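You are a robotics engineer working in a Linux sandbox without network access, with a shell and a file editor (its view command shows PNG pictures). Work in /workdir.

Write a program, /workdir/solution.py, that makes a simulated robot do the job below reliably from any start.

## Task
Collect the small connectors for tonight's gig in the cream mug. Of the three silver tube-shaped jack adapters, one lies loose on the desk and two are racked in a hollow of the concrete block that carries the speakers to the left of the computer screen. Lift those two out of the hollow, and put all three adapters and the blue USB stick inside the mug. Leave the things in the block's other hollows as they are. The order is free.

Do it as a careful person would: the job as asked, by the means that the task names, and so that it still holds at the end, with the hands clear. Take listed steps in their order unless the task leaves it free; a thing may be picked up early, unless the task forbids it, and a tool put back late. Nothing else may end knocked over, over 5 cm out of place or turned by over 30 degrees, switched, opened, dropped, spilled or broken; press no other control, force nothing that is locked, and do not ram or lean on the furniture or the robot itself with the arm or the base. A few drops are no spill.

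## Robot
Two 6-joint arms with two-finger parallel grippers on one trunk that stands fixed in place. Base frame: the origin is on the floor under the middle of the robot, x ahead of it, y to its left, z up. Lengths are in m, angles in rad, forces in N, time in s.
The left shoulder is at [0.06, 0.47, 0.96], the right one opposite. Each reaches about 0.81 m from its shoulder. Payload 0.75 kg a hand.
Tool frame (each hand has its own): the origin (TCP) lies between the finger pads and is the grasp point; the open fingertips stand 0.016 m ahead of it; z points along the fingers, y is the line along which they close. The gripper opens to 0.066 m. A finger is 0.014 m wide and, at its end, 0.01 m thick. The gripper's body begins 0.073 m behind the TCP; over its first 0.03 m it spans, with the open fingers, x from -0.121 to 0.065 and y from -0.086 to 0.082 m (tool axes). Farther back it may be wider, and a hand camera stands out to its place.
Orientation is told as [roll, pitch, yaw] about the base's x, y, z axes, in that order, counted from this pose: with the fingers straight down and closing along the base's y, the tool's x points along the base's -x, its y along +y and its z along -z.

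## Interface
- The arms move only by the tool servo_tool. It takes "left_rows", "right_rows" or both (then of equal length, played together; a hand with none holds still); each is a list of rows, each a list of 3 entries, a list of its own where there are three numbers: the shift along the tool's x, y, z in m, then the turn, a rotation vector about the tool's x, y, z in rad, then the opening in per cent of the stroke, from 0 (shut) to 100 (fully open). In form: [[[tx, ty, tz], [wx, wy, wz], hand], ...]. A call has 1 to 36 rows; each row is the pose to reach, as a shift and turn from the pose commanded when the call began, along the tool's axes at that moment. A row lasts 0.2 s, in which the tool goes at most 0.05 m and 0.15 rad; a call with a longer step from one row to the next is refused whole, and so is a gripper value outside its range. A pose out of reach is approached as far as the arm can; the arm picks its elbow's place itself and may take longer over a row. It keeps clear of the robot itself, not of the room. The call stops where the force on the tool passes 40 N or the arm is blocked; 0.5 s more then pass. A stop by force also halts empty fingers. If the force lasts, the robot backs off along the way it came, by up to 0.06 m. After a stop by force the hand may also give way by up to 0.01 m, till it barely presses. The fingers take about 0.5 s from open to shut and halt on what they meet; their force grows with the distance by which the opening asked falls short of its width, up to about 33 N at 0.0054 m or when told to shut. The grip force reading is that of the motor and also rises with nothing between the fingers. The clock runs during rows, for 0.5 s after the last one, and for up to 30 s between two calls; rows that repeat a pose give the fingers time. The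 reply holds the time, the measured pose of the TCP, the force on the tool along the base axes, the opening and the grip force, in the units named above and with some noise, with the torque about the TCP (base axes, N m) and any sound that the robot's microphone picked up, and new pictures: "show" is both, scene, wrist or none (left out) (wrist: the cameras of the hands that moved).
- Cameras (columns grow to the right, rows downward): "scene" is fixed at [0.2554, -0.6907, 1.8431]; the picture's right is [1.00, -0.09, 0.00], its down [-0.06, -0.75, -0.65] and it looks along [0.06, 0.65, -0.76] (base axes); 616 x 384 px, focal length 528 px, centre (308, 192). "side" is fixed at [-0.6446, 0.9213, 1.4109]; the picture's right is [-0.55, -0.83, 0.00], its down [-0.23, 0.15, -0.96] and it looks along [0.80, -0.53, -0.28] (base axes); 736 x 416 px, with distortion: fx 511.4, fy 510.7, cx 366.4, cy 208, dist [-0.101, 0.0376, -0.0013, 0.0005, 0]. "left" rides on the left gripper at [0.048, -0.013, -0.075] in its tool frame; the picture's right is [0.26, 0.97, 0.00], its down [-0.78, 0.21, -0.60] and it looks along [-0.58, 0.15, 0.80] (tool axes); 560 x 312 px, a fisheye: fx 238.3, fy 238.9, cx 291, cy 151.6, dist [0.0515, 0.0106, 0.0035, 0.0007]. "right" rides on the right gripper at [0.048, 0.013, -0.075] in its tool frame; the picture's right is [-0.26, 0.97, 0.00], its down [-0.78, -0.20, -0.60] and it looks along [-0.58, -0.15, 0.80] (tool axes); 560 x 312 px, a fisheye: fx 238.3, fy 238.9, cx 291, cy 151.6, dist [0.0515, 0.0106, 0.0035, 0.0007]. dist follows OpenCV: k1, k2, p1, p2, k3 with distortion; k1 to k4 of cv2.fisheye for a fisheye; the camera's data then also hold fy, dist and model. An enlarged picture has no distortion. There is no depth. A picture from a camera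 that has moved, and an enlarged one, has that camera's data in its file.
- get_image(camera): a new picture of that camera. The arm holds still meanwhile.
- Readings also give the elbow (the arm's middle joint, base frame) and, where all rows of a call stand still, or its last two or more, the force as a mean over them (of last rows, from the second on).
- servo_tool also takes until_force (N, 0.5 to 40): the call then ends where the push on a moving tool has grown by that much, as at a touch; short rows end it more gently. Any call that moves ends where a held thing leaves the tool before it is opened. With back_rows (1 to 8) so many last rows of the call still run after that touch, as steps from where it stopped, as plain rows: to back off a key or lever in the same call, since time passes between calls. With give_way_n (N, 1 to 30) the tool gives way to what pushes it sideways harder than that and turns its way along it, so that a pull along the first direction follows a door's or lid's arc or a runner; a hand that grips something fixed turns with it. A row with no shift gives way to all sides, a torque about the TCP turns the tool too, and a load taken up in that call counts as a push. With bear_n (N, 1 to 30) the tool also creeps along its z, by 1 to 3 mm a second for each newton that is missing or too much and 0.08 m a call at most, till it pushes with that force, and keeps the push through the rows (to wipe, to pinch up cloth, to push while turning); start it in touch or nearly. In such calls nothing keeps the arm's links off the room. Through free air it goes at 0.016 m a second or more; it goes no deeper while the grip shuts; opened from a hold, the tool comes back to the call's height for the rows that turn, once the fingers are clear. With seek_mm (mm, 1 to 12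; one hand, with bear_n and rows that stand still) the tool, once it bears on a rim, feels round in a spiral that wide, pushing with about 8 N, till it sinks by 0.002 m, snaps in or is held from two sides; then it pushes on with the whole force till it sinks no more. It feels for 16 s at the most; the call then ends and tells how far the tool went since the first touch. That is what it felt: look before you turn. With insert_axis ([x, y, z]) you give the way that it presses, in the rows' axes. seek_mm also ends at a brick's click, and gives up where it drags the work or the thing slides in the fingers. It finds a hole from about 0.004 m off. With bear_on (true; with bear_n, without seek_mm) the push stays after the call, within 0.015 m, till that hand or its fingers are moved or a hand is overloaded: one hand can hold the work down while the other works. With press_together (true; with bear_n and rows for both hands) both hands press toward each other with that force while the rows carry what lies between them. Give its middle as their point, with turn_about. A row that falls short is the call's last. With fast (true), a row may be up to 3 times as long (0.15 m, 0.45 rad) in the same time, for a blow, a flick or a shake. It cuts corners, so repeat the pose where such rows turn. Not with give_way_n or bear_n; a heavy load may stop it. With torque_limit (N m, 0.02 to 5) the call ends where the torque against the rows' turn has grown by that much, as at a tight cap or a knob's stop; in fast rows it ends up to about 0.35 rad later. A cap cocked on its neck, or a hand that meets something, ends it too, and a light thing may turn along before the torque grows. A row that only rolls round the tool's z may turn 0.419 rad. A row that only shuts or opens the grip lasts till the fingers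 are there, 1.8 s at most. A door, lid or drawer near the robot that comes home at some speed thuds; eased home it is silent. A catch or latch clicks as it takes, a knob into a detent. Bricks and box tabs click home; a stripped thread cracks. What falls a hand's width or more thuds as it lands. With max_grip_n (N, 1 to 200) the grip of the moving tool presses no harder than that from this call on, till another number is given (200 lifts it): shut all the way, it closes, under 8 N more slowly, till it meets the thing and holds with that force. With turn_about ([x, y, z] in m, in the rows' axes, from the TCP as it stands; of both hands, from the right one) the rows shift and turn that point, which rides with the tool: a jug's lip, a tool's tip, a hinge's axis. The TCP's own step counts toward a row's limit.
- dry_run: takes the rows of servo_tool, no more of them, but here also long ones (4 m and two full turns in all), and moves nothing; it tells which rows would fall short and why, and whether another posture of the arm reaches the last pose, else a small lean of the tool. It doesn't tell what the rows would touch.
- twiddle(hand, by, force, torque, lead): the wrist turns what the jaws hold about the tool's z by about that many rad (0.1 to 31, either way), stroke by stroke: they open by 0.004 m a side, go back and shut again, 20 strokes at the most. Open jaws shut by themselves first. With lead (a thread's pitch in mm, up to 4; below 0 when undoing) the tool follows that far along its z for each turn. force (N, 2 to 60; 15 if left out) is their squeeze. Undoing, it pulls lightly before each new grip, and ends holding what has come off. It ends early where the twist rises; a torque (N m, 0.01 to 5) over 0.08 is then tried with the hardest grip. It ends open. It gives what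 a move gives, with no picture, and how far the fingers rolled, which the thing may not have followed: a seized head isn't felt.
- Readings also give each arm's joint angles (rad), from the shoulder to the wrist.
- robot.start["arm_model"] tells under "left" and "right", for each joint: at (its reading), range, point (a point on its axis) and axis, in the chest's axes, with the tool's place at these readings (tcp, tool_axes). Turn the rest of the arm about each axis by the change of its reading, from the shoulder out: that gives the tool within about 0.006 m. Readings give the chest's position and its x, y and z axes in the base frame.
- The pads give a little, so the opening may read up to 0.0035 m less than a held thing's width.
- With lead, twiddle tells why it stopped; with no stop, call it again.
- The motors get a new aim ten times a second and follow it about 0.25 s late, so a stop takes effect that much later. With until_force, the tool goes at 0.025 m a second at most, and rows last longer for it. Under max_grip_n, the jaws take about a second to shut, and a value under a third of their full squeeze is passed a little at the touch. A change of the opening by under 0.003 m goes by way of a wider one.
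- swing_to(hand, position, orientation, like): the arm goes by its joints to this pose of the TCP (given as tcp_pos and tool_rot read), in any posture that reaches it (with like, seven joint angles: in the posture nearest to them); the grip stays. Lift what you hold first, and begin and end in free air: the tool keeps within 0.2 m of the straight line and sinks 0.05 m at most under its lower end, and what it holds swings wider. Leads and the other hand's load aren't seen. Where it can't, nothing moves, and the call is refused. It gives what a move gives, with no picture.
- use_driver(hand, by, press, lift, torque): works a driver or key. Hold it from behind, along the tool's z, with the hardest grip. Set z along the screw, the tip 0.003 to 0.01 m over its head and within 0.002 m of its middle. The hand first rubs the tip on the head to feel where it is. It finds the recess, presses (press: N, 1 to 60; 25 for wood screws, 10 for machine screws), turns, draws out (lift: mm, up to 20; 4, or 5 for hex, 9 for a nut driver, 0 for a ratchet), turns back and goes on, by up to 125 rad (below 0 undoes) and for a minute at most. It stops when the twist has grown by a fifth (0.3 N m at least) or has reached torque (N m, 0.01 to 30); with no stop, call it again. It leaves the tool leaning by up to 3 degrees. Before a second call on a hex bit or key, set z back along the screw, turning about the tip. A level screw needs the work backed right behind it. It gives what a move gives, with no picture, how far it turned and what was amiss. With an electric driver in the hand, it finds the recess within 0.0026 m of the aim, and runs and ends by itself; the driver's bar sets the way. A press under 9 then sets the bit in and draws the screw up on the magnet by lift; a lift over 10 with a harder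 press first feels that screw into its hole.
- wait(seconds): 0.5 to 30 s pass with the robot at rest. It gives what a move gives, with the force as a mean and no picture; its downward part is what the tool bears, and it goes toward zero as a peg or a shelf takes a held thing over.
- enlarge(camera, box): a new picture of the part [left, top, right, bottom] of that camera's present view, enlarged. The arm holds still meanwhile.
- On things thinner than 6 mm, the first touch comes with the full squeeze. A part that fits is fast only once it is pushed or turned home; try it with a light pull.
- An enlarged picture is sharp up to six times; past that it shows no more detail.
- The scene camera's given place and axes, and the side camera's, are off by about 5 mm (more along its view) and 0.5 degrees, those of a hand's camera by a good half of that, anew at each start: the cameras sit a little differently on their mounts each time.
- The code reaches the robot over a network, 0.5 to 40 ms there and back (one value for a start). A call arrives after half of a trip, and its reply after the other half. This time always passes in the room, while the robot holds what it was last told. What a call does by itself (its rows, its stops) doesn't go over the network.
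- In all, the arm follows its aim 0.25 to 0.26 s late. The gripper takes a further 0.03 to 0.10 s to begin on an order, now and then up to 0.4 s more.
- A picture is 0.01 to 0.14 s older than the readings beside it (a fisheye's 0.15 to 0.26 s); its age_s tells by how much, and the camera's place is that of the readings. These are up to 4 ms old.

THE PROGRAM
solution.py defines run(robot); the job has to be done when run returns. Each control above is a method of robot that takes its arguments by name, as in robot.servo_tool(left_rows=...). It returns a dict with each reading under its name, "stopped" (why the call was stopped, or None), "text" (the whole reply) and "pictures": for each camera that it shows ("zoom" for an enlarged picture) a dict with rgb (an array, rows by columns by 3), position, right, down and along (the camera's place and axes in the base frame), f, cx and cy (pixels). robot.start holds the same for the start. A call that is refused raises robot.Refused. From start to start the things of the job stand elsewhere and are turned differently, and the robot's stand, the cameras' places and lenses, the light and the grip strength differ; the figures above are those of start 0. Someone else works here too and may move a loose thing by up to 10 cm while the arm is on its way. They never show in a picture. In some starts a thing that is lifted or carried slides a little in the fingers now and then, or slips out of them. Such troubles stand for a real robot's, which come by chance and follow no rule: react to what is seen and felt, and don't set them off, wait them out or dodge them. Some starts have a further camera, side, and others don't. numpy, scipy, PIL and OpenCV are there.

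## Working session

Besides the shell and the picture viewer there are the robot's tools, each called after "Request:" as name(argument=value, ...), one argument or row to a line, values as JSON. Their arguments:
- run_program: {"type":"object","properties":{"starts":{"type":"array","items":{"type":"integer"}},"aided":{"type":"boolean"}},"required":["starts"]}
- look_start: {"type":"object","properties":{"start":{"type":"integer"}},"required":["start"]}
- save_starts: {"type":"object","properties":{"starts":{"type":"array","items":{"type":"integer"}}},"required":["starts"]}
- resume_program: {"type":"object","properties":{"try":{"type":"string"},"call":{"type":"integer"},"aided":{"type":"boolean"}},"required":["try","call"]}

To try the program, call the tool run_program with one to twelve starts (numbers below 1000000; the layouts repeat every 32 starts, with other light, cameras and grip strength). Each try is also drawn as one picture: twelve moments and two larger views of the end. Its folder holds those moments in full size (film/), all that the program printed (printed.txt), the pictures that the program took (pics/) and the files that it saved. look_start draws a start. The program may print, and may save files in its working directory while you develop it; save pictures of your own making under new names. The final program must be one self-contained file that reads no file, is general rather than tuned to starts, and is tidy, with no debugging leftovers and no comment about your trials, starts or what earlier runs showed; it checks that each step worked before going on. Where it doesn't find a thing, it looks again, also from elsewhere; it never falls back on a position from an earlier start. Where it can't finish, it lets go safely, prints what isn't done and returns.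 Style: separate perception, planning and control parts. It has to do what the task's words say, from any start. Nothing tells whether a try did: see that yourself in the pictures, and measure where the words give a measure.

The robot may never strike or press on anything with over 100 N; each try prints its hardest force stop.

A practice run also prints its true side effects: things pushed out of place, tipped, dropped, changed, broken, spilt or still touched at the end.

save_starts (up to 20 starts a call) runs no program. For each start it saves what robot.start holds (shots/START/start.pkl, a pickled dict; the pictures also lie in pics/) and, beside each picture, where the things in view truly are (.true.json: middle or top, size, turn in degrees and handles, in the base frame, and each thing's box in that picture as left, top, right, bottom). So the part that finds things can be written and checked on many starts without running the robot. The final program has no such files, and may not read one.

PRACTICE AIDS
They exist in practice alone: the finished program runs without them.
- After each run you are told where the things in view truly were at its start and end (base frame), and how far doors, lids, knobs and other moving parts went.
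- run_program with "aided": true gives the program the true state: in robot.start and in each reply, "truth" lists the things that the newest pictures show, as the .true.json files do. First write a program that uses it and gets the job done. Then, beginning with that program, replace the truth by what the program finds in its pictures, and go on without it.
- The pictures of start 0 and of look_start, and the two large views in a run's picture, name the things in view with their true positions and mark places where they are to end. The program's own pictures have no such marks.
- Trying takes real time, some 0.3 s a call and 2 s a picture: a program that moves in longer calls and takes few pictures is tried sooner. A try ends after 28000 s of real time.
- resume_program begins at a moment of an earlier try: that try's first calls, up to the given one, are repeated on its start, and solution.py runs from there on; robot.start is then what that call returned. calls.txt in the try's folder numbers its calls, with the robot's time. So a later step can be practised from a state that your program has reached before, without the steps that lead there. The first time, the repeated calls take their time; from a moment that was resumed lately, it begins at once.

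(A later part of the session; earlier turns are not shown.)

```bash
cd /workdir && cat src/30_desk.py src/20_camera.py
```

```text
# --- the things on the desk --------------------------------------------------

def top_view(view, middle, reach, cell):
    """The picture laid on a level plane: the places, their colours and which of them it shows."""
    steps = span(-reach, reach, cell)
    places = (middle + lattice(steps, steps, [0])).reshape(len(steps), -1, 3)
    pixels = view.pixels(places)
    return places, view.colours(pixels), view.shows(pixels)


def coolness(colours):
    """Blue against red. The wood of the desk is the warmest thing, in light and in shade."""
    return np.log((colours[..., 2] + 10) / (colours[..., 0] + 10))


def ramp(values, low, high):
    return np.clip((values - low) / (high - low), 0, 1).astype(np.float32)


def mean_under(kernel, values, seen, least=0.6):
    """The mean of the seen values under a kernel; it sinks where too few are seen."""
    kernel = (kernel / kernel.sum()).astype(np.float32)
    sums = cv2.filter2D(np.dstack([values * seen, seen]).astype(np.float32), -1, kernel, borderType=cv2.BORDER_CONSTANT)
    return sums[..., 0] / np.maximum(sums[..., 1], least)


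def narrow_parts(image, width):
    """What rises above its surroundings in an image and is less than so many cells wide."""
    size = int(width / 2) * 2 + 1
    return image - cv2.morphologyEx(image, cv2.MORPH_OPEN, np.ones((size, size), np.uint8))


def busyness(colours, seen, cell):
    """The relative change of colour per millimetre at the edges round each cell."""
    slopes = np.gradient(cv2.GaussianBlur(np.log(colours + 10), (0, 0), 0.0004 / cell), 1000 * cell, axis=(0, 1))
    steepness = np.sqrt(np.square(slopes).sum(0).mean(-1)) * cv2.erode(seen.astype(np.uint8), None)
    disc = cv2.getStructuringElement(cv2.MORPH_ELLIPSE, (int(0.009 / cell) | 1,) * 2)
    return cv2.morphologyEx(steepness, cv2.MORPH_CLOSE, disc)


def creaminess(colours, wood):
    return ramp(coolness(colours) - wood, 0.25, 0.6) * ramp(colours[..., 1], 90, 190) * (colours[..., 0] > colours[..., 2])


def connector_looks(shape, colours, seen, cell, known):
    """For each cell of a top view, how like a body, a plug and the bare desk it looks.

    Where the thing is known to be, a paler blue will do for the stick, since glare washes
    it out, and sharp edges will do for an adapter, since it mirrors the desk.
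    """
    cool = coolness(colours)
    wood = np.percentile(cool[seen], 10)
    smooth = cv2.GaussianBlur(np.where(seen, cool, 2), (0, 0), 0.001 / cell)
    ground = smooth - narrow_parts(smooth, 0.026 / cell)
    blue = ramp(cool - wood, 0.6, 1.0) if known and shape.blue else ramp(cool - wood, 1.2, 1.6)
    odd = ramp(cool - ground, 0.1, 0.35)
    bare = 1 - np.maximum(odd, ramp(ground - wood, 0.45, 0.7))
    if shape.blue:
        dark = ramp(narrow_parts(-np.log(colours[..., 1] + 10), 0.04 / cell), 0.3, 0.7)
        return blue, (odd + dark) / 2 * (1 - blue), bare
    other = np.maximum(blue, ramp(cool - wood, 0.4, 0.7) * ramp(colours[..., 1], 170, 210))
    other = cv2.dilate(other - narrow_parts(other, 0.004 / cell), np.ones((int(0.004 / cell) | 1,) * 2, np.uint8))
    metal = odd * (1 - other)
    if known:
        busy = ramp(busyness(colours, seen, cell), 0.035, 0.1)
        metal, bare = 0.4 * metal + 0.6 * busy, 0.4 * bare + 0.6 * (1 - busy)
    return metal, metal, bare


def find_connectors(view, shape, around, reach, cell, headings=None, count=1):
    """Connectors that lie within reach of a point of the desk: (merit, connector), best first."""
    known = headings is not None
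    headings = headings if known else span(0, 350, 10) * DEG
    margin, middle = 0.044, around + shape.height / 2 * Z
    places, colours, seen = top_view(view, middle, reach + margin, cell)
    if seen.mean() < 0.05:
        return []
    body_look, plug_look, bare = connector_looks(shape, colours, seen, cell, known)
    steps, sight = span(-margin, margin, cell), middle - view.camera[:3, 3]
    rays = lattice(steps, steps, [0]).reshape(len(steps), -1, 1, 3) + np.outer(span(-0.3, 0.3, 0.15) * shape.height, sight / sight[2])
    merits = []
    for heading in headings:
        local = rays @ turn(heading * Z) + shape.length / 2 * X
        body, plug = (box_distance(local, *box).min(-1) for box in shape.parts())
        thick, thin = mean_under(body < 0, body_look, seen), mean_under((plug < 0) & (body > 0), plug_look, seen)
        fill = 0.85 * thick + 0.15 * thin if shape.blue else np.sqrt(np.maximum(thick * thin, 0))
        outside, (along, across, _) = np.minimum(body, plug), np.moveaxis(local[:, :, 2], -1, 0)
        sides = (along < 0, along > shape.length, across > 0, across < 0)
        taken = [mean_under((outside > 0.002) & (outside < 0.008) & side, 1 - bare, seen, 0.3) for side in sides]
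        merits.append(fill - 0.5 * np.mean(taken[2:], 0) - 0.5 * np.max(taken, 0))
    merit, best_heading = np.max(merits, 0), np.argmax(merits, 0)
    merit[np.abs(places - around)[..., :2].max(-1) > reach] = -1
    found = []
    for _ in range(count):
        best = np.unravel_index(merit.argmax(), merit.shape)
        lying = level_pose(places[best], headings[best_heading[best]]) @ pose(-shape.length / 2 * X)
        found.append((merit[best], Connector(shape, lying)))
        merit[np.linalg.norm(places - places[best], axis=-1) < 0.04] = -1
    return found


def grain_heading(view, connector):
    """The connector's heading, from the way that its edges and glints run."""
    places, colours, seen = top_view(view, connector.middle(), 0.032, 0.0005)
    local = place(inverse(connector.pose), places)
    near = np.min([box_distance(local, *box) for box in connector.shape.parts()], 0) < 0.003
    near &= cv2.erode(seen.astype(np.uint8), np.ones((7, 7), np.uint8)) > 0
    slope_x, slope_y = np.gradient(cv2.GaussianBlur(np.log(colours + 10), (0, 0), 1), axis=(0, 1))
    rough = heading_of(connector.pose[:3, 0])
    slopes = ((slope_y - 1j * slope_x) * np.exp(-1j * rough))[near]
    return rough + np.angle((slopes ** 2)[np.abs(slopes.imag) < 0.6 * np.abs(slopes.real)].sum()) / 2


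def find_again(view, shape, around, reach, heading):
    """A connector whose place and heading are roughly known, found closely: (merit, connector)."""
    for _, rough in find_connectors(view, shape, around, reach, 0.0007, heading + span(-20, 20, 8) * DEG):
        foot = rough.middle() - shape.height / 2 * Z
        return find_connectors(view, shape, foot, 0.006, 0.0007, [grain_heading(view, rough)])[0]
    return 0, None


def with_plug(view, stick):
    """The stick, turned end for end if the outline of its plug shows better that way."""
    _, (low, high) = stick.shape.parts()
    corners = [(low[0] + 0.003, low[1], high[2]), (high[0], low[1], high[2]), high, (low[0] + 0.003, high[1], high[2])]
    sides = [np.linspace(*ends, 8)[1:-1] for ends in zip(corners, corners[1:])]
    shifts = lattice(span(-0.005, 0.005, 0.0005), span(-0.003, 0.003, 0.0005), [0])
    gap = max(1.0, 0.0006 * view.focal[0] / np.linalg.norm(stick.middle() - view.camera[:3, 3]))

    def support(option):
        curves = [view.pixels(place(option.pose, side + shifts[:, None])) for side in sides]
        return np.prod([edge_support(view, [curve], gap) for curve in curves], 0).max()

    return max(stick, Connector(stick.shape, stick.pose @ level_pose(low[0] * X, np.pi)), key=support)


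def fit_mug(view, guess):
    """The mug's pose from its rim, and the merit of the fit."""
    def outline(view, change):
        rim = pose(place(guess, MUG_HEIGHT * Z)) @ nudge(np.r_[change, 0])
        return [view.pixels(place(rim, edge)) for edge in (circle(MUG_RADIUS), circle(MUG_BORE)[::-1])]

    change, merit = fit_outline([view], outline, [0.008, 0.008, 0.012, 0.04, 0.04],
                                (0.025, 0.02, 0.014, 0.01, 0.007, 0.005), rising_step)
    return shifted(guess, change[:3]), merit


def find_mug(view, around, reach, rises=(-0.012, 0, 0.012)):
    """The upright mug within reach of a point of the desk, and the merit of the fit."""
    cell, fits = 0.0015, []
    steps = span(-0.048, 0.048, cell)
    radius = np.hypot(*np.meshgrid(steps, steps))
    for rise in rises:
        places, colours, seen = top_view(view, around + (MUG_HEIGHT + rise) * Z, reach + 0.048, cell)
        if seen.mean() < 0.05:
            continue
        cream = creaminess(colours, np.percentile(coolness(colours[seen]), 10))
        rim, outside, inside = (mean_under((radius > low) & (radius < high), cream, seen) for low, high in
                                ((MUG_BORE, MUG_RADIUS), (MUG_RADIUS + 0.002, 0.047), (0.026, MUG_BORE - 0.002)))
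        score = (rim - 0.5 * (outside + inside)) * (np.abs(places - around)[..., :2].max(-1) <= reach)
        best = np.unravel_index(score.argmax(), score.shape)
        mug, merit = fit_mug(view, pose(places[best] - MUG_HEIGHT * Z))
        fits.append((mug, min(merit, 3 * score[best])))
    return max(fits, key=lambda fit: fit[1], default=(None, 0))


def with_handle(view, mug):
    """The mug's pose, turned to where the picture shows its handle or cannot show it."""
    body = np.vstack([circle(MUG_RADIUS + 0.002, height) for height in (0, MUG_HEIGHT)])
    covered = np.zeros(view.rgb.shape[:2], np.uint8)
    cv2.fillConvexPoly(covered, cv2.convexHull(view.pixels(place(mug, body)).astype(np.int32)), 255)
    turned = [level_pose(mug[:3, 3], heading) for heading in np.arange(0, 360, 3) * DEG]
    pixels = view.pixels(np.array([place(option, HANDLE_LOOP) for option in turned]))
    seen, colours = view.shows(pixels) & (view.colours(pixels, covered) == 0), view.colours(pixels)
    cream = creaminess(colours, np.percentile(coolness(colours), 10))
    score = np.where(seen, cream, 0.3).mean(1)
    return turned[np.argmax(sum(np.roll(score, shift) for shift in range(-2, 3)))]


# =============================================================================
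# Perception
# =============================================================================

class View:
    """A picture of the hand camera, with the hand's pose, its opening and what it holds."""

    def __init__(self, picture, hand=None, opening=None, mount=np.eye(4), held=None):
        self.rgb = np.asarray(picture["rgb"], np.float32)
        self.smooth = cv2.GaussianBlur(self.rgb, (0, 0), 0.7)
        axes = np.column_stack([picture[name] for name in ("right", "down", "along")])
        self.camera = pose(picture["position"], axes) @ mount
        self.focal = np.array([picture["f"], picture.get("fy", picture["f"])])
        self.centre = np.array([picture["cx"], picture["cy"]]) - 0.5
        self.model, self.dist = picture.get("model"), picture.get("dist")
        self.size = np.array(self.rgb.shape[1::-1])
        self.hand, self.opening, self.held = hand, opening, held

    def pixels(self, points):
        x, y, z = np.moveaxis((points - self.camera[:3, 3]) @ self.camera[:3, :3], -1, 0)
        if self.model == "fisheye":
            radius = np.hypot(x, y) + 1e-12
            angle = np.minimum(np.arctan2(radius, z), 1.5)
            scale = angle * np.polyval(np.r_[self.dist[::-1], 1], angle ** 2) / radius
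            a, b = x * scale, y * scale
        else:
            a, b = x / np.maximum(z, 1e-4), y / np.maximum(z, 1e-4)
            if self.model == "radial":
                k1, k2, p1, p2, k3 = self.dist
                r2 = np.minimum(a * a + b * b, 1.5)
                scale = np.polyval([k3, k2, k1, 1], r2)
                a, b = (a * scale + 2 * p1 * a * b + p2 * (r2 + 2 * a * a),
                        b * scale + 2 * p2 * a * b + p1 * (r2 + 2 * b * b))
        return np.stack([a, b], -1) * self.focal + self.centre

    def colours(self, pixels, image=None):
        flat = pixels.reshape(-1, pixels.shape[-2], 2).astype(np.float32)
        image = self.smooth if image is None else image
        values = [cv2.remap(image, part, None, cv2.INTER_LINEAR, borderMode=cv2.BORDER_REPLICATE)
                  for part in np.array_split(flat, len(flat) // 30000 + 1)]
        return np.concatenate(values).reshape(pixels.shape[:-1] + image.shape[2:])

    def inside(self, pixels):
        fits = ((pixels > 2) & (pixels < self.size - 3)).all(-1)
        if self.model == "fisheye":
            fits &= np.linalg.norm((pixels - self.centre) / self.focal, axis=-1) < 1.12
        return fits

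    def finger_mask(self):
        mask = np.zeros(self.rgb.shape[:2], np.uint8)
        parts = [self.held.points()] if self.held else []
        for finger in (1, -1):
            points = finger_hull(self.opening, finger)
            parts += [points[points[:, 2] > -0.04], points[points[:, 2] < -0.03]]
        for part in parts:
            corners = np.clip(self.pixels(place(self.hand, part)), -3e4, 3e4).astype(np.int32)
            cv2.fillConvexPoly(mask, cv2.convexHull(corners), 255)
        return cv2.dilate(mask, np.ones((5, 5), np.uint8))

    def shows(self, pixels):
        """Which pixels are in the picture and not behind the fingers."""
        return self.inside(pixels) & (self.colours(pixels, self.finger_mask) == 0)


def normals_of(curves):
    tangent = unit(np.concatenate([np.gradient(curve, axis=-2) for curve in curves], -2) + 1e-12)
    return np.stack([tangent[..., 1], -tangent[..., 0]], -1)


def colour_step(before, after):
    """The strength of an edge of any colour, from 0 to 1."""
    change = np.linalg.norm(after - before, axis=-1)
    return change / (change + 12 + 0.1 * np.linalg.norm(after + before, axis=-1))


def rising_step(before, after):
    """The strength of an edge from dark to bright, from 0 to 1."""
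    change = np.maximum((after - before).sum(-1), 0)
    return change / (change + 20 + 0.1 * (after + before).sum(-1))


def find_edges(view, curves, reach, step, masked):
    """The strongest edge across each point of the curves: place, normal and weight."""
    points, normals = np.vstack(curves), normals_of(curves)
    offsets = np.arange(-reach - 1, reach + 1.01, 0.25)
    profile = view.colours(points[:, None] + offsets[:, None] * normals[:, None])
    before, after, offsets = profile[:, :-8], profile[:, 8:], offsets[4:-4]
    strength = step(before, after)
    change = np.linalg.norm(after - before, axis=-1) * (strength > 0)
    peaks = np.zeros_like(change, bool)
    peaks[:, 1:-1] = (change[:, 1:-1] >= change[:, :-2]) & (change[:, 1:-1] > change[:, 2:])
    merit = peaks * strength * (1 - 0.4 * (offsets / reach) ** 2)
    found = points + offsets[merit.argmax(1), None] * normals
    seen = view.shows(found) if masked else view.inside(found)
    return found, normals, np.minimum(merit.max(1) / 0.4, 1) * seen, seen


def fit_outline(views, outline, spread, reaches, step=colour_step, start=None, masked=True):
    """Fit parameters so that outline(view, parameters), curves in pixels, lies on edges.

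    spread is how far each parameter is expected to be from zero; reaches are the
    search distances of the rounds, as angles. Gives the parameters and the share of
    the visible outline that lies on an edge.
    """
    spread = np.asarray(spread, float)
    values = np.zeros(len(spread)) if start is None else np.array(start, float)

    def points_at(parameters):
        return np.vstack([curve for view in views for curve in outline(view, parameters)])

    for reach in reaches:
        parts = [find_edges(view, outline(view, values), max(1.5, reach * view.focal[0]), step, masked)
                 for view in views]
        found, normals, weight, seen = (np.concatenate(column) for column in zip(*parts))
        slack = np.concatenate([np.full(len(part[0]), max(0.5, reach * view.focal[0] / 3))
                                for view, part in zip(views, parts)])
        here = points_at(values)
        miss = ((found - here) * normals).sum(1) / slack
        slope = np.column_stack([((points_at(values + 1e-3 * change) - here) * normals).sum(1) * 1e3 / slack
                                 for change in np.diag(spread)])
        move = np.zeros(len(spread))
        for _ in range(6):
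            trust = 0.25 * weight / (1 + (miss - slope @ move) ** 2) ** 2
            move = np.linalg.solve((slope.T * trust) @ slope + np.eye(len(spread)),
                                   slope.T @ (trust * miss) - values / spread)
        values = values + move * spread
    agrees = weight * (np.abs(miss - slope @ move) < 1.5)
    return values, agrees.sum() / max(seen.sum(), 0.25 * len(seen))


def edge_support(view, curves, gap=1.0, step=colour_step, masked=True):
    """The mean edge strength along curves, which may hold many guesses at once."""
    points, normals = np.concatenate(curves, -2), normals_of(curves)
    seen = view.shows(points) if masked else view.inside(points)
    strength = step(view.colours(points - gap * normals), view.colours(points + gap * normals))
    return (strength * seen).sum(-1) / np.maximum(seen.sum(-1), 0.6 * seen.shape[-1])


# --- the hand camera's mount -------------------------------------------------

def finger_outline(opening):
    """The edges of the fingers that the hand camera sees against the background."""
    curves = []
    for finger in (1, -1):
        curves.append(finger_edge(span(0.002, 0.04, 0.002), opening, finger, True, True))
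        if opening > 0.015:
            curves.append(finger_edge(span(0.002, 0.05, 0.002), opening, finger, False, False))
        if opening > 0.03 or finger > 0:
            corners = [finger_edge([0], opening, finger, side, False)[0] for side in (True, False)]
            curves.append(np.linspace(*corners, 8)[1:-1])
    return curves


def find_mount(views):
    """How the hand camera really sits, from the fingers: a correction and its merit."""
    def outline(view, change):
        undo = view.camera @ inverse(nudge(change)) @ inverse(view.camera)
        play = change[6] * (view.opening - STROKE / 2) / STROKE + change[7]
        return [view.pixels(place(undo @ view.hand, curve)) for curve in finger_outline(view.opening + play)]

    shifts = lattice(*[span(-0.009, 0.009, 0.001)] * 3)
    support = sum(edge_support(view, [view.pixels(place(view.hand, curve) - (shifts @ view.camera[:3, :3].T)[:, None])
                                      for curve in finger_outline(view.opening)], 0.006 * view.focal[0], masked=False)
                  for view in views)
    best = shifts[np.argmax(support)]
    change, merit = fit_outline(views, outline, [0.004] * 3 + [0.005] * 3 + [0.0005] * 2,
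                                (0.02, 0.012, 0.012, 0.008, 0.006, 0.006), start=np.r_[best, np.zeros(5)], masked=False)
    return nudge(change), merit
```

```bash
cd /workdir && cat src/40_planning.py
```

```text
# =============================================================================
# Planning
# =============================================================================

class Setback(Exception):
    """A step did not work, but may when it is tried again."""


class Room:
    """The workplace as last seen: the block with the furniture round it, the desk and the mug."""

    def __init__(self, block):
        self.block, self.mug = block, None

    @property
    def frame(self):
        return level_pose(self.block[:3, 3], heading_of(self.block[:3, 0]) - BLOCK_SKEW)

    @property
    def desk(self):
        return self.block[2, 3] + DESK_LEVEL

    def spot(self, ahead, left):
        return place(self.frame, (ahead, left, DESK_LEVEL))

    def from_furniture(self, points, pieces=FURNITURE):
        local = place(inverse(self.frame), points)
        return np.min([box_distance(local @ turn(skew * Z), *corners) for skew, *corners in pieces], axis=0)

    def from_mug(self, points):
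        if self.mug is None:
            return np.ones(points.shape[:-1])
        local = place(inverse(self.mug), points)
        body = corner_distance(np.linalg.norm(local[..., :2], axis=-1) - MUG_RADIUS, local[..., 2] - MUG_HEIGHT)
        return np.minimum(body, box_distance(local, *HANDLE_BOX))

    def near_clearance(self, points):
        """The gap to the mug, or to the furniture, whose place is known less well."""
        return min(self.from_mug(points).min(), self.from_furniture(points).min() - 0.012)

    def travel_clearance(self, points):
        """The gap to the furniture and to a mug that may stand anywhere on the desk."""
        return min(points[:, 2].min() - self.desk - MUG_HEIGHT, self.from_furniture(points).min())

    def in_sight(self, camera, points):
        lines = np.linspace(points, camera, 30)
        return min(self.from_mug(lines).min(), self.from_furniture(lines).min()) > 0

    def on_desk(self, points):
        local = place(inverse(self.frame), points)
        return (local[:, 0] > DESK_CORNER[0]).all() and (local[:, 1] < DESK_CORNER[1]).all()


# --- reach and routes --------------------------------------------------------

EASY_LOW = np.array([-2.8, -1.6, 0.72, -2.9, 0.2, -2.9])      # joint angles that leave room for corrections
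EASY_HIGH = np.array([2.8, 1.15, 2.9, 2.9, 2.05, 2.9])
LINK = 0.04 * np.vstack([np.eye(3), -np.eye(3)])
DETOURS = ((0, 0), (0.1, 0), (0.2, 0), (0.2, 0.2), (0.35, 0.1), (0.35, 0.35), (0.5, 0.3))   # shoulder up, elbow in


def within_reach(tool):
    joints = joint_angles(tool)
    return joints is not None and (joints > EASY_LOW).all() and (joints < EASY_HIGH).all()


def strain(*tools):
    """A cost for a stretched arm, whose friction reads as a force on the hand."""
    return (max(1.0 - min(joint_angles(tool)[2] for tool in tools), 0) / 0.2) ** 2


def arm_cloud(joints, hand):
    """Points of the forearm and of a hand, given in its tool frame."""
    elbow, wrist, tool = arm_points(joints)
    return np.vstack([place(tool, hand), (np.linspace(wrist, elbow, 6)[:, None] + LINK).reshape(-1, 3)])


def cloud_at(tool, hand):
    return arm_cloud(joint_angles(tool), hand)


def backed(tool, distance):
    return tool @ pose(-distance * Z)


def lowest(tool, points):
    return place(tool, points)[:, 2].min()


def backed_up_to(tool, hand, level):
    """The pose drawn back along the fingers until all of the hand is above a level."""
    return backed(tool, max(level - lowest(tool, hand), 0) / -tool[2, 2])


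def joint_line(start, end):
    """Joint angles from start to end, close enough for one row each."""
    count = int(np.abs(end - start) @ [0.5, 0.4, 0.35, 0.2, 0.2, 0.15] / 0.05) + 3
    return np.linspace(start, end, count + 1)


def plan_route(room, start, goal, hand):
    """Joint angles from start to goal, with as small a detour as keeps the arm clear."""
    line = joint_line(start, goal)
    arch = np.sin(np.linspace(0, np.pi, len(line)))
    routes = []
    for up, inward in DETOURS:
        route = line + np.outer(arch, [0, -up, inward, 0, 0, 0])
        gaps = np.array([room.travel_clearance(arm_cloud(joints, hand)) for joints in route])
        spare = (gaps - np.linspace(*np.minimum(gaps[[0, -1]], 0.035), len(line))).min()
        if spare > -0.004:
            return route
        routes.append((spare, route))
    spare, route = max(routes, key=lambda pair: pair[0])
    if spare < -0.02:
        raise Setback("there is no free route")
    return route


def plan_view(room, spot, side=0.0):
    """A hand pose from which the camera looks steeply down on a spot; side turns it round the spot."""
    hand, towards = hand_points(STROKE), heading_of(spot - SHOULDER["left"]) + side
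    options = lattice(span(-75, 75, 15) * DEG, span(30, 100, 10) * DEG, (0.24, 0.3))
    for swing, dip, distance in sorted(options, key=lambda o: 0.5 * abs(o[0]) + abs(o[1] - 90 * DEG) + o[2]):
        axes = pointing(towards + swing, dip)
        tool = pose(spot - distance * axes @ FREE_SIGHT, axes) @ pose(-CAMERA)
        if (within_reach(tool) and room.travel_clearance(cloud_at(tool, hand)) > 0.03
                and room.from_furniture(np.linspace(place(tool, CAMERA), spot, 20)[:-3]).min() > 0):
            return tool
    return None


# --- on the desk -------------------------------------------------------------

TRAVEL_HEIGHT = MUG_HEIGHT + 0.03


@dataclasses.dataclass
class Grasp:
    """The hand's pose in the frame of a connector or of the block, its opening and the room it has."""
    tool: np.ndarray
    opening: float
    gap: float


def stand_off(tool, hand):
    """Where the approach to a grasp on the desk begins."""
    return backed_up_to(tool, hand, lowest(tool, hand) + TRAVEL_HEIGHT)


def approach_gap(room, tool, hand, least=-np.inf):
    """The narrowest gap on the approach to a grasp; the check ends at the first one under least."""
    gap = np.inf
    for step in straight_line(tool, stand_off(tool, hand), 0.025, first=True):
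        gap = min(gap, room.near_clearance(cloud_at(step, hand)) if within_reach(step) else -1)
        if gap <= least:
            break
    return gap


@functools.cache
def grasp_options(shape):
    """Ways to take a lying connector: cost, hand's axes, place along it and opening, best first.

    A skewed grasp turns the connector as the fingers close; in a leaning one a finger stands
    higher; one by the ends is only good for moving it to a place with more room.
    """
    across = lattice(span(-45, 45, 15) * DEG, shape.grips, (0.018, 0.01))
    skew, grip, play = across.T
    holds = np.column_stack([1.5 * np.abs(skew) + 3 * skew ** 2 + 30 * np.abs(grip - grip[0]) + 40 * (play[0] - play),
                             skew, grip, np.round(shape.width / np.cos(skew) + 0.012 * np.abs(np.tan(skew)) + play, 3)])
    holds = np.vstack([holds, (3.5, np.pi / 2, shape.length / 2, STROKE)])
    hold, back, dip, lean = lattice(range(len(holds)), (0, np.pi), span(60, 130, 5) * DEG, span(-20, 20, 4) * DEG).T
    costs, skew, grip, opening = holds[hold.astype(int)].T
    axes = turn(np.outer(skew, Z)) @ turn(np.outer(lean, X)) @ turn(np.outer(back, Z)) @ turn(np.outer(np.pi / 2 + dip, Y))
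    width = np.where(opening < STROKE, shape.width, shape.length)
    costs = (costs + 0.7 * np.arccos(-(axes @ unit(TIP - CAMERA))[:, 2]) ** 2 + 0.3 * np.arccos(-axes[:, 2, 2])
             + ((width + 0.01) * lean / 0.004) ** 2)
    return [(costs[i], axes[i], grip[i], opening[i]) for i in np.argsort(costs)]


def plan_desk_grasp(room, connector):
    """A grasp that is approached along the fingers, as square and as well seen as the room allows."""
    desk = connector.pose[2, 3] - connector.shape.height / 2
    best, best_cost = None, np.inf
    for cost, axes, grip, opening in grasp_options(connector.shape):
        if cost >= best_cost:
            break
        hand = hand_points(opening)
        tool = connector.pose @ pose(grip * X, axes) @ pose(-TIP)
        tool = backed(tool, (desk - lowest(tool, fingers(opening))) / -tool[2, 2])
        ends = tool, stand_off(tool, hand)
        if lowest(tool, HAND_BODY) < desk + 0.008 or not all(map(within_reach, ends)):
            continue
        cost += strain(*ends)
        if cost < best_cost:
            least = max(0.016 - 0.007 * np.sqrt(best_cost - cost), 0)
            gap = approach_gap(room, tool, hand, least)
            if gap > least:
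                best = Grasp(inverse(connector.pose) @ tool, opening, gap)
                best_cost = cost + (max(0.016 - gap, 0) / 0.007) ** 2
    if best is None:
        raise Setback(f"the hand has no room at the {connector.shape.name}")
    return best


def is_square(shape, opening):
    """Whether fingers that are this far apart hold such a connector across its body."""
    return opening < shape.width + 0.005


def as_held(connector, hand, opening):
    """A lying connector in the tool frame, once the fingers have centred and perhaps squared it."""
    if not is_square(connector.shape, opening):
        held = connector.seen_from(hand)
        return Connector(held.shape, shifted(held.pose, -held.middle()[1] * Y))
    along = unit(np.cross(hand[:3, 1], Z))
    along *= np.sign(along @ connector.pose[:3, 0])
    grip = place(hand, TIP)
    start = grip - along * ((grip - connector.at(0)) @ connector.pose[:3, 0])
    lying = level_pose(np.r_[start[:2], connector.pose[2, 3]], heading_of(along))
    return Connector(connector.shape, lying).seen_from(hand)


def plan_put_down(room, tool, hand):
    """Where to bring a held connector down on a free part of the desk, at about its present slant."""
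    spots = [room.spot(-0.19, left) for left in (-0.03, -0.13, -0.25)]
    spot = max(spots, key=lambda spot: min(room.from_mug(spot), 0.09))
    dip = np.clip(np.arccos(-tool[2, 0]), 65 * DEG, 110 * DEG)
    sides = [heading_of(spot - SHOULDER["left"]) + swing * DEG for swing in (0, 45, -45, 90, -90)]
    options = [backed_up_to(hand_at(spot, dip, side), hand, room.desk) for side in sides]
    return max(options, key=lambda option: min(approach_gap(room, option, hand), 0.02))


# --- in the mug --------------------------------------------------------------

RELEASE_PLAY = 0.005
MUG_ROOM = MUG_BORE - 0.006     # the radius within which hand and connector may go down
MUG_KEEP_FREE = 0.035           # the height that the connectors in the mug may take up


def plan_release(room, hand, held, start):
    """The hand's pose, as a shift from the mug's foot, that takes the held connector deepest in."""
    centres = lattice(*[span(-0.03, 0.03, 0.002)] * 2)
    towards, options = heading_of(room.mug[:3, 3] - SHOULDER["left"]), []
    for dip in span(40, 130, 10) * DEG:
        axes = pointing(0, dip)
        points, load = hand @ axes.T, held.points() @ axes.T
        outside = np.linalg.norm(points[:, :2] - centres[:, None], axis=-1) > MUG_ROOM
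        rims = np.minimum(np.where(outside, points[:, 2], 1).min(1) - 0.008, load[:, 2].min() + MUG_HEIGHT - MUG_KEEP_FREE)
        best = np.argmax(rims - 0.05 * np.linalg.norm(centres - load[:, :2].mean(0), axis=1))
        depth = rims[best] - load[:, 2].mean()
        if depth > 0.004:
            entry = pose(-np.r_[centres[best], rims[best] - MUG_HEIGHT], axes)
            options += [(depth, level_pose((0, 0, 0), towards + swing) @ entry) for swing in span(-180, 165, 15) * DEG]
    best, best_cost = None, np.inf
    for depth, entry in options:
        way = release_way(room.mug, entry, hand)
        if all(map(within_reach, way)):
            gap = min(room.from_furniture(cloud_at(step, hand)).min() for step in way)
            cost = (-40 * depth + 0.2 * np.abs(joint_angles(way[0]) - start).sum()
                    + 100 * max(0.03 - gap, 0) + strain(*way))
            if gap > 0.012 and cost < best_cost:
                best, best_cost = entry, cost
    if best is None:
        raise Setback("the hand cannot get into the mug")
    return best


def release_way(mug, entry, hand):
    """The poses on the way into the mug: in view of it, just over its rim, and inside."""
    inside, rim = shifted(entry, mug[:3, 3]), mug[2, 3] + MUG_HEIGHT
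    over = shifted(inside, (rim + 0.012 - lowest(inside, hand)) * Z)
    return backed_up_to(over, hand, rim + 0.05), over, inside


# --- in the hollow (poses in the block's frame) ------------------------------

def block_clearance(points):
    """The room that points in the block's frame have at the adapters' hollow.

    A gap in front of the block counts threefold, since nothing has to slide along there.
    """
    inside, before = -box_distance(points, *HOLLOW_ROOM), -3 * points[..., 0]
    both = np.hypot(np.maximum(inside, 0), np.maximum(before, 0))
    return np.where(both > 0, both, np.maximum(inside, before))


def hand_at(spot, dip, yaw=0.0, point=HEEL):
    """The pose that brings a point of the hand, its heel unless told otherwise, to a spot."""
    return pose(spot, pointing(yaw, dip)) @ pose(-point)


AMPLE_GAP = 0.003


def raised(tool, hand):
    """The pose, lifted off the hollow's floor as far as its roof allows."""
    points = place(tool, hand)
    top = points[points[:, 0] > 0, 2].max(initial=0)
    return shifted(tool, np.clip(HOLLOW_ROOM[1][2] - AMPLE_GAP - top, 0, 0.006) * Z)


def best_slant(room, spots, costs, point, opening, dips, best_dip, least_gap, play=lambda yaw: 1):
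    """Choose a spot for a point of the hand, and a dip and yaw that leave the fingers room.

    play(yaw) is their gap to what lies between them. Gives the cost and the grasp, or None.
    """
    hand, best = np.vstack([fingers(opening), HAND_BODY[::3]]) - point, (np.inf, None)
    for dip, yaw in lattice(dips, span(-20, 20, 2) * DEG):
        tool = room.block @ hand_at(spots[0], dip, yaw, point)
        if within_reach(tool):
            points = hand @ pointing(yaw, dip).T
            near = points[points[:, 0] + spots[:, 0].max() > -AMPLE_GAP]
            gaps = np.minimum(block_clearance(spots[:, None] + near).min(1, initial=1), play(yaw))
            totals = costs + 600 * np.maximum(AMPLE_GAP - gaps, 0) + 1.5 * abs(yaw) + abs(dip - best_dip) + strain(tool) / 2
            choice = np.where(gaps > least_gap, totals, np.inf).argmin()
            if gaps[choice] > least_gap and totals[choice] < best[0]:
                best = totals[choice], Grasp(hand_at(spots[choice], dip, yaw, point), opening, gaps[choice])
    return best


def plan_barrel_grasp(room, face, least_bite=0.006, least_gap=0.002):
    """The pose from which the fingers sink round the barrel with this face, or None if they cannot get there."""
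    bite, aside = lattice(span(0.012, least_bite, -0.003), span(-0.004, 0.004, 0.001)).T
    spots = np.column_stack([face[0] + bite, face[1] + aside, np.full_like(bite, HOLLOW_FLOOR + AMPLE_GAP)])
    costs = 6000 * (bite.max() - bite) ** 2 + 40 * np.abs(aside)
    options = []
    for opening in (0.024, 0.02, 0.017):
        def play(yaw):
            return (opening - ADAPTER.width) / 2 - np.maximum(np.abs(aside), np.abs(aside - bite * np.tan(yaw)))

        options.append(best_slant(room, spots, costs, HEEL, opening, span(0, 24, 3) * DEG, 18 * DEG, least_gap, play))
    return min(options, key=lambda pair: pair[0])[1]


WAY_OUT = np.array([(0.005, -0.016), (-0.125, -0.069)])     # the heel's way past the recorder, over the bare desk
HOOK_OVERHANG = 0.0105      # how far the adapter that is to be the hook is laid over the edge
HOOK_BITE = 0.009
HOOK_OVER, HOOK_DOWN = 0.0125, 0.005    # the height of the hook's tip above the other adapter's axis


def is_hook(held):
    return held.pose[0, 0] > 0.1


def plan_hook_grasp(room, face):
    """The grasp from below that makes the adapter at the edge point downwards from the fingers."""
    opening = 0.022
    for dip in span(-19, -11, 2) * DEG:
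        tool = hand_at((min(face[0] + HOOK_BITE, -0.001), face[1], HOLLOW_FLOOR), dip)
        if within_reach(room.block @ tool):
            cloud = cloud_at(room.block @ tool, hand_points(opening))
            gap = min(room.from_mug(cloud).min(), room.from_furniture(cloud, FURNITURE[1:]).min())
            if gap > 0.004:
                return Grasp(tool, opening, gap)
    raise Setback("the hand has no room below the hollow")


def plan_hook_stroke(room, held, opening, face, aside, lower):
    """The poses over a deep barrel, down behind its shoulder, and drawn to the front; None if it is too deep."""
    tip, behind = held.at(ADAPTER.length - 0.002), span(0.012, -0.008, -0.001)
    spots = np.r_[face[:2], AXIS_HEIGHT] + [ADAPTER.body_length, aside, 0] + np.outer(behind, X)
    costs, dips = 3 * ((behind[0] - behind) / 0.008) ** 2, span(-10, 6, 1) * DEG
    (_, over), (_, down) = (best_slant(room, spots + height * Z, costs, tip, opening, dips, 0, gap)
                            for height, gap in ((HOOK_OVER, 0.003), (HOOK_DOWN - lower, 0.001)))
    if over is None or down is None:
        return None
    return over.tool, down.tool, shifted(down.tool, (0.036 - place(down.tool, tip)[0], 0, -0.001))
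```

```bash
cd /workdir && cat dev/tr.py dev/trace.py dev/drops.py dev/t.sh; ls runs/035_start131 | head; cat runs/035_start131/printed.txt | head -60
```

```text
exec(open('/workdir/dev/load.py').read())
class Run:
    def __init__(s,run):
        s.dir=sorted(glob.glob(f'/workdir/runs/{run}*'))[0]; d=pickle.load(open(s.dir+'/data.pkl','rb')); s.pics=d['pics']; s.log=d['log']
    def __getitem__(s,i):
        p=s.pics[i]; h=p['held'] and Connector(STICK if p['held'][0] else ADAPTER,p['held'][1])
        v=View(dict(p,rgb=cv2.imdecode(p['rgb'],1)),p['hand'],p['opening'],p['mount'],h); v.p=p; v.block=p['block']; v.mug=p['mug']; return v
    def calls(s,a,b,frame=np.eye(4),point=HEEL,near=None):
        for i in range(a,b+1):
            n,r=s.log[i-1]
            if 'left_tcp_pos' not in r: continue
            T=inverse(frame)@readpose(r)
            print(i,n[:5],'t%.1f'%r['time'],(place(T,point)*1e3).round(1),'dip %.1f'%(np.arcsin(-T[2,2])/DEG),'F',np.round(r['left_force']),'op %.1f g %.0f'%(r['left_opening']*1e3,r['left_gripper_force']))
def hd(T):
    z=T[:3,2]; y=T[:3,1]; h=heading_of(np.cross(y,Z)); f=np.array([np.cos(h),np.sin(h),0])
    return 'h%.0f d%.0f l%.0f'%(h/DEG,np.arctan2(-z[2],z@f)/DEG,np.arcsin(y[2])/DEG)


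import pickle,time as _time
np.set_printoptions(precision=3,suppress=True,linewidth=170)
def six(T): return np.r_[T[:3,3]*1e3,turn_vector(T[:3,:3])/DEG].round(1)
LOG=[]; CAP=480
def say(*a): LOG.append(('%d '%len(SPY.log))+' '.join(map(str,a)))
class Spy:
    def __init__(s,robot):
        s.r=robot; s.start=robot.start; s.Refused=robot.Refused; s.pics=[]; s.log=[]; s.rd=robot.start; s.now=robot.start.get('truth',[])
    def __getattr__(s,name):
        f=getattr(s.r,name)
        def g(**k):
            if len(s.log)>CAP: raise SystemExit('cap')
            r=f(**k); rest={a:b for a,b in r.items() if a not in('pictures','text')}
            if 'truth' in rest: s.now=rest['truth']=[t for t in rest['truth'] if t['name'] in('jack adapter','usb stick','mug')]
            s.log.append((name,rest))
            if "left_tcp_pos" in rest: s.rd=rest
            if r.get('stopped'): say('STOP',r['stopped'],r['text'][:0])
            if 'sound' in r['text'] or 'hear' in r['text']: say('SOUND',[l for l in r['text'].split('\n') if 'sound' in l or 'hear' in l])
            for c,p in (r.get('pictures') or {}).items():
                s.pics.append(dict(p,rgb=cv2.imencode('.png',np.asarray(p['rgb']))[1],call=len(s.log),truth=s.now,hand=JOB.arm.tool,opening=JOB.arm.opening,mount=JOB.eyes.mount,
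                   held=JOB.arm.held and (JOB.arm.held.shape.blue,JOB.arm.held.pose),block=JOB.room and JOB.room.block,mug=JOB.room and JOB.room.mug,tag=STACK[-1] if STACK else ''))
            return r
        return g
STACK=[]
def _wrap(name,show):
    f=globals()[name]
    def g(*a,**k):
        t=_time.process_time(); r=f(*a,**k); say(' ',name,'p%d'%(len(SPY.pics)-1),show(r,*a),'%.1fs'%(_time.process_time()-t)); return r
    globals()[name]=g
def mm(p): return (np.asarray(p)*1e3).round(1)
def hd(T):
    z=T[:3,2]; y=T[:3,1]; h=heading_of(np.cross(y,Z)); f=np.array([np.cos(h),np.sin(h),0])
    return 'h%.0f d%.0f l%.0f'%(h/DEG,np.arctan2(-z[2],z@f)/DEG,np.arcsin(y[2])/DEG)
def truth(): return ' '.join('%s%s y%d t%d'%(t['name'][0],mm(t['centre']).round().astype(int),t['yaw'],t['tilt']) for t in SPY.now if t['name'] in('jack adapter','usb stick','mug'))
_wrap('find_mount',lambda r,*a:(six(r[0]),round(r[1],2)))
_wrap('find_block',lambda r,*a:(six(r[0]) if r[0] is not None else None,round(r[1],2)))
_wrap('find_mug',lambda r,*a:(mm(r[0][:3,3]) if r[0] is not None else None,round(float(r[1]),2)))
_wrap('with_handle',lambda r,*a:'%.0f'%(heading_of(r[:3,0])/DEG))
_wrap('find_barrel_faces',lambda r,*a:' '.join('%.2f%s'%(m,mm(p)) for m,p in r)+' '+truth())
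_wrap('find_again',lambda r,*a:'%.2f%s h%.0f'%(r[0],mm(r[1].middle()),heading_of(r[1].pose[:3,0])/DEG) if r[1] else None)
_fc=find_connectors
_wrap('find_connectors',lambda r,*a:' '.join('%.2f%s h%.0f'%(m,mm(c.middle()),heading_of(c.pose[:3,0])/DEG) for m,c in r if m>.15))
_wrap('plan_desk_grasp',lambda r,*a:'%s tip %s op %.0f gap %.0f'%(hd(r.tool),mm(place(r.tool,TIP)),r.opening*1e3,r.gap*1e3))
_wrap('plan_barrel_grasp',lambda r,*a:r and '%s heel %s op %.0f gap %.1f'%(hd(r.tool),mm(place(r.tool,HEEL)),r.opening*1e3,r.gap*1e3))
_wrap('plan_hook_stroke',lambda r,room,held,*a:r and [(hd(T),mm(place(T,held.at(.046)))) for T in r])
_wrap('plan_release',lambda r,room,hand,held,*a:'%s mid %s'%(hd(r),mm(place(r,held.middle()))))
_fc2=find_connectors
def find_connectors(*a,**k): return (_fc if len(a)>5 else _fc2)(*a,**k)
def _method(cls,name,show=None):
    f=getattr(cls,name)
    def g(self,*a,**k):
        if not show: say(name,*[x.name for x in a if isinstance(x,Shape)]); STACK.append(name)
        try: r=f(self,*a,**k)
        except Exception as e:
            if not hasattr(e,'said'): e.said=1; say('EXC in',name,repr(e))
            raise
        finally:
            if not show: STACK.pop()
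        if show: say(' ',name,'p%d'%(len(SPY.pics)-1),show(self,r,*a))
        return r
    setattr(cls,name,g)
for _n in('calibrate','locate_block','locate_mug','fetch_racked','fetch_loose','deliver','take_barrel','lay_at_edge','pull_forward','search','look_into_hollow','put_down'): _method(Job,_n)
_method(Job,'steer',lambda s,r,T,*a:'heel %s miss %s F %s'%(mm(place(s.in_block_frame(),HEEL)),mm(place(s.in_block_frame(),HEEL)-place(T,HEEL)),np.round(SPY.rd['left_force'])))
_method(Job,'grip',lambda s,r,*a:'op %.1f held %s %s'%(s.arm.opening*1e3,six(s.arm.held.pose),truth()))
_method(Job,'sight_rim',lambda s,r:'mug %s held mid %s %s'%(mm(s.room.mug[:3,3]),mm(place(s.arm.tool,s.arm.held.middle())-s.room.mug[:3,3]),truth()))
_method(Arm,'touch_down',lambda s,r,*a:'%.1f F %s'%(r*1e3,np.round(SPY.rd['left_force'])))
def run(robot):
    global SPY,JOB
    SPY=Spy(robot); JOB=Job(SPY)
    try: JOB.run()
    finally:
        open('trace.txt','w').write('\n'.join(LOG)+'\n'); pickle.dump(dict(pics=SPY.pics,log=SPY.log),open('data.pkl','wb'))
        print('calls',len(SPY.log),'pics',len(SPY.pics),'cpu',round(_time.process_time()))
# practice of the recovery: the fingers are opened by the lab somewhere along a carry
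CAP=750
_spy_get=Spy.__getattr__
class Dropper(Spy):
    def __init__(s,robot):
        super().__init__(robot); s.rng=np.random.default_rng(int(1e4*abs(sum(robot.start['left_tcp_pos'])))); s.left=None; s.item=None; s.desk=2
    def servo_tool(s,**k):
        f=_spy_get(s,'servo_tool'); a=JOB.arm
        if 'left_rows' not in k or not a.held: return f(**k)
        if a.held is not s.item:
            s.item=a.held; s.at=place(a.command,TIP)
            if s.at[2]>.95: s.left=s.rng.uniform(.025,.11)
            elif s.desk and s.rng.random()<.5: s.left=s.rng.uniform(.1,.3); s.desk-=1
            else: s.left=9
            say('LAB drop after',round(s.left,3))
        rows=k['left_rows']
        for i,r in enumerate(rows):
            p=place(a.command@nudge(np.r_[r[0],r[1]]),TIP); s.left-=np.linalg.norm(p-s.at); s.at=p
            if s.left<0:
                f(left_rows=rows[:i+1]+[[q[0],q[1],40.] for q in (rows[i+1:]+[rows[-1]]*2)[:2]])
                o=f(left_rows=[[[0,0,0],[0,0,0],0]]*3); s.left=9; o=dict(o,stopped='lab'); f(left_rows=[[[0,0,0],[0,0,0],0]],show='scene'); say('LAB dropped',truth()); return o
        return f(**k)
def run(robot):
    global SPY,JOB
    SPY=Dropper(robot); JOB=Job(SPY)
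    try: JOB.run()
    finally:
        open('trace.txt','w').write('\n'.join(LOG)+'\n'); pickle.dump(dict(pics=SPY.pics,log=SPY.log),open('data.pkl','wb'))
        print('calls',len(SPY.log),'pics',len(SPY.pics),'cpu',round(_time.process_time()))
#!/bin/sh
# t.sh RUN_START from to: trace lines, shortened
sed -e 's/STOP stopped in \(row [0-9]*\).*limit at \([0-9]*\) N.*/STOP \1 \2N/' -e "s/Setback('stopped in.*/stop/" -e 's/array(//g; s/np.float64//g; s/  */ /g; s/\[ /[/g' $(ls -d /workdir/runs/$1 /workdir/runs/$1* 2>/dev/null | head -1)/trace.txt | awk -v a=${2:-0} -v b=${3:-99999} '$1>=a && $1<=b' | cut -c1-${4:-150}
calls.txt
data.pkl
film
film.png
pics
printed.txt
solution.py
trace.txt
Setback: the jack adapter has slipped out of the fingers
Setback: lab
A jack adapter is in the mug.
Setback: lab
A jack adapter is in the mug.
Setback: the mug is not where it was
Setback: the mug is not where it was
Setback: the mug is not where it was
Setback: the mug is not where it was
Setback: the mug is not where it was
Setback: the mug is not where it was
Setback: the mug is not where it was
Setback: the mug is not where it was
Setback: the mug is not where it was
Setback: the mug is not where it was
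Setback: the mug is not where it was
Setback: the mug is not where it was
Setback: the mug is not where it was
Setback: the mug is not where it was
Setback: the mug is not where it was
Setback: the mug is not where it was
Setback: the mug is not where it was
Setback: the mug is not where it was
Setback: the mug is not where it was
Setback: the mug is not where it was
Setback: the mug is not where it was
Setback: the mug is not where it was
Setback: the mug is not where it was
Setback: the mug is not where it was
Setback: the mug is not where it was
Setback: the mug is not where it was
Setback: the mug is not where it was
Setback: the mug is not where it was
Setback: the mug is not where it was
Setback: the mug is not where it was
Not seen to go into the mug: 1 x jack adapter, 1 x USB stick
calls 448 pics 158 cpu 91
```

```bash
cd /workdir && dev/t.sh 035_start131 0 400 140 | grep -n -i -E "mug|search|LAB" | head -70
```

```text
5:13 locate_mug
6:16 find_mug p4 ([438.8, -8.8, 822.3]), 0.24) 0.7s
7:19 find_mug p5 ([363.2, 109.5, 835.3]), 0.15) 0.7s
8:22 find_mug p6 ([439.6, -55.7, 810.9]), 0.54) 0.8s
9:24 find_mug p7 ([444.6, -68.3, 802.7]), 0.71) 0.2s
22:60 LAB drop after 0.095
23:66 LAB dropped j[642 283 1000] y-58 t90 m[461 -57 847] y33 t0 j[647 255 1000] y-52 t90 j[474 130 806] y-90 t90 u[546 70 804] y-90 t90
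37:97 LAB drop after 0.093
38:103 LAB dropped j[642 283 1000] y-58 t90 m[461 -57 847] y33 t0 j[653 248 1001] y125 t87 j[474 130 806] y-90 t90 u[546 70 804] y-90 t90
39:104 EXC in deliver Setback('lab')
42:112 find_mug p33 ([440.2, -75.6, 807.9]), 0.49) 0.4s
43:115 find_mug p34 ([438.8, -74.6, 805.7]), 0.42) 0.1s
44:115 sight_rim p34 mug [438.8 -74.6 805.7] held mid [7.3 -3.3 123.1] j[642 283 1000] y-58 t90 m[461 -57 847] y33 t0 j[453 -68 920] y18 t122 j
56:153 LAB drop after 0.042
57:157 LAB dropped j[638 281 1002] y-60 t90 m[461 -57 847] y33 t0 j[442 -71 813] y-121 t90 j[474 130 806] y-90 t90 u[546 70 804] y-90 t90
58:158 EXC in deliver Setback('lab')
61:163 find_mug p47 ([441.4, -74.7, 808.1]), 0.5) 0.4s
62:166 find_mug p48 ([438.1, -74.6, 806.3]), 0.47) 0.1s
63:166 sight_rim p48 mug [438.1 -74.6 806.3] held mid [10.2 -2.3 123.9] j[456 -66 922] y-113 t126 m[461 -57 847] y33 t0 j[442 -71 813] y-121 t9
68:185 search jack adapter
69:189 find_mug p56 ([442.5, -10.3, 807.8]), 0.52) 0.4s
70:189 EXC in search Setback('the mug is not where it was')
72:189 search jack adapter
73:189 locate_mug
74:192 find_mug p57 ([450.6, -19.6, 798.6]), 0.53) 0.7s
75:194 find_mug p58 ([443. , -67.8, 802. ]), 0.71) 0.2s
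77:197 find_mug p59 ([446.4, -14.9, 803.6]), 0.54) 0.4s
78:197 EXC in search Setback('the mug is not where it was')
80:197 search jack adapter
81:197 locate_mug
82:200 find_mug p60 ([449.7, -18.4, 798.9]), 0.55) 1.1s
83:202 find_mug p61 ([443. , -68.2, 801.1]), 0.72) 0.4s
85:205 find_mug p62 ([440.2, -7.8, 813.3]), 0.51) 0.4s
86:205 EXC in search Setback('the mug is not where it was')
88:205 search jack adapter
89:205 locate_mug
90:208 find_mug p63 ([443. , -10.8, 808.9]), 0.55) 0.7s
91:210 find_mug p64 ([437.6, -61.7, 809.9]), 0.57) 0.5s
93:213 find_mug p65 ([449.8, -18.5, 799.1]), 0.56) 0.5s
94:213 EXC in search Setback('the mug is not where it was')
96:213 search jack adapter
97:213 locate_mug
98:216 find_mug p66 ([450.2, -18.7, 799.5]), 0.48) 1.0s
99:218 find_mug p67 ([442.9, -67.8, 801.2]), 0.72) 0.4s
101:221 find_mug p68 ([446.1, -15.2, 803.2]), 0.55) 0.3s
102:221 EXC in search Setback('the mug is not where it was')
104:221 search USB stick
105:221 locate_mug
106:224 find_mug p69 ([448.4, -17.9, 800.3]), 0.51) 0.9s
107:226 find_mug p70 ([443. , -67.4, 802. ]), 0.7) 0.4s
109:229 find_mug p71 ([446.2, -14.8, 803.9]), 0.59) 0.4s
110:229 EXC in search Setback('the mug is not where it was')
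112:229 search USB stick
113:229 locate_mug
114:232 find_mug p72 ([450.6, -19.8, 798.5]), 0.51) 0.8s
115:234 find_mug p73 ([442.4, -67.5, 802. ]), 0.71) 0.4s
117:237 find_mug p74 ([447.7, -16.3, 802.1]), 0.51) 0.3s
118:237 EXC in search Setback('the mug is not where it was')
120:237 search USB stick
121:237 locate_mug
122:240 find_mug p75 ([450.2, -19. , 798.7]), 0.54) 0.7s
123:242 find_mug p76 ([443.4, -69.2, 801.2]), 0.72) 0.4s
125:245 find_mug p77 ([439.6, -7.9, 813.7]), 0.53) 0.4s
126:245 EXC in search Setback('the mug is not where it was')
128:245 search USB stick
129:245 locate_mug
130:248 find_mug p78 ([442.1, -10.3, 809.7]), 0.5) 1.0s
131:250 find_mug p79 ([436.6, -60.7, 810. ]), 0.6) 0.4s
133:253 find_mug p80 ([446.9, -15.7, 802.2]), 0.63) 0.3s
134:253 EXC in search Setback('the mug is not where it was')
```

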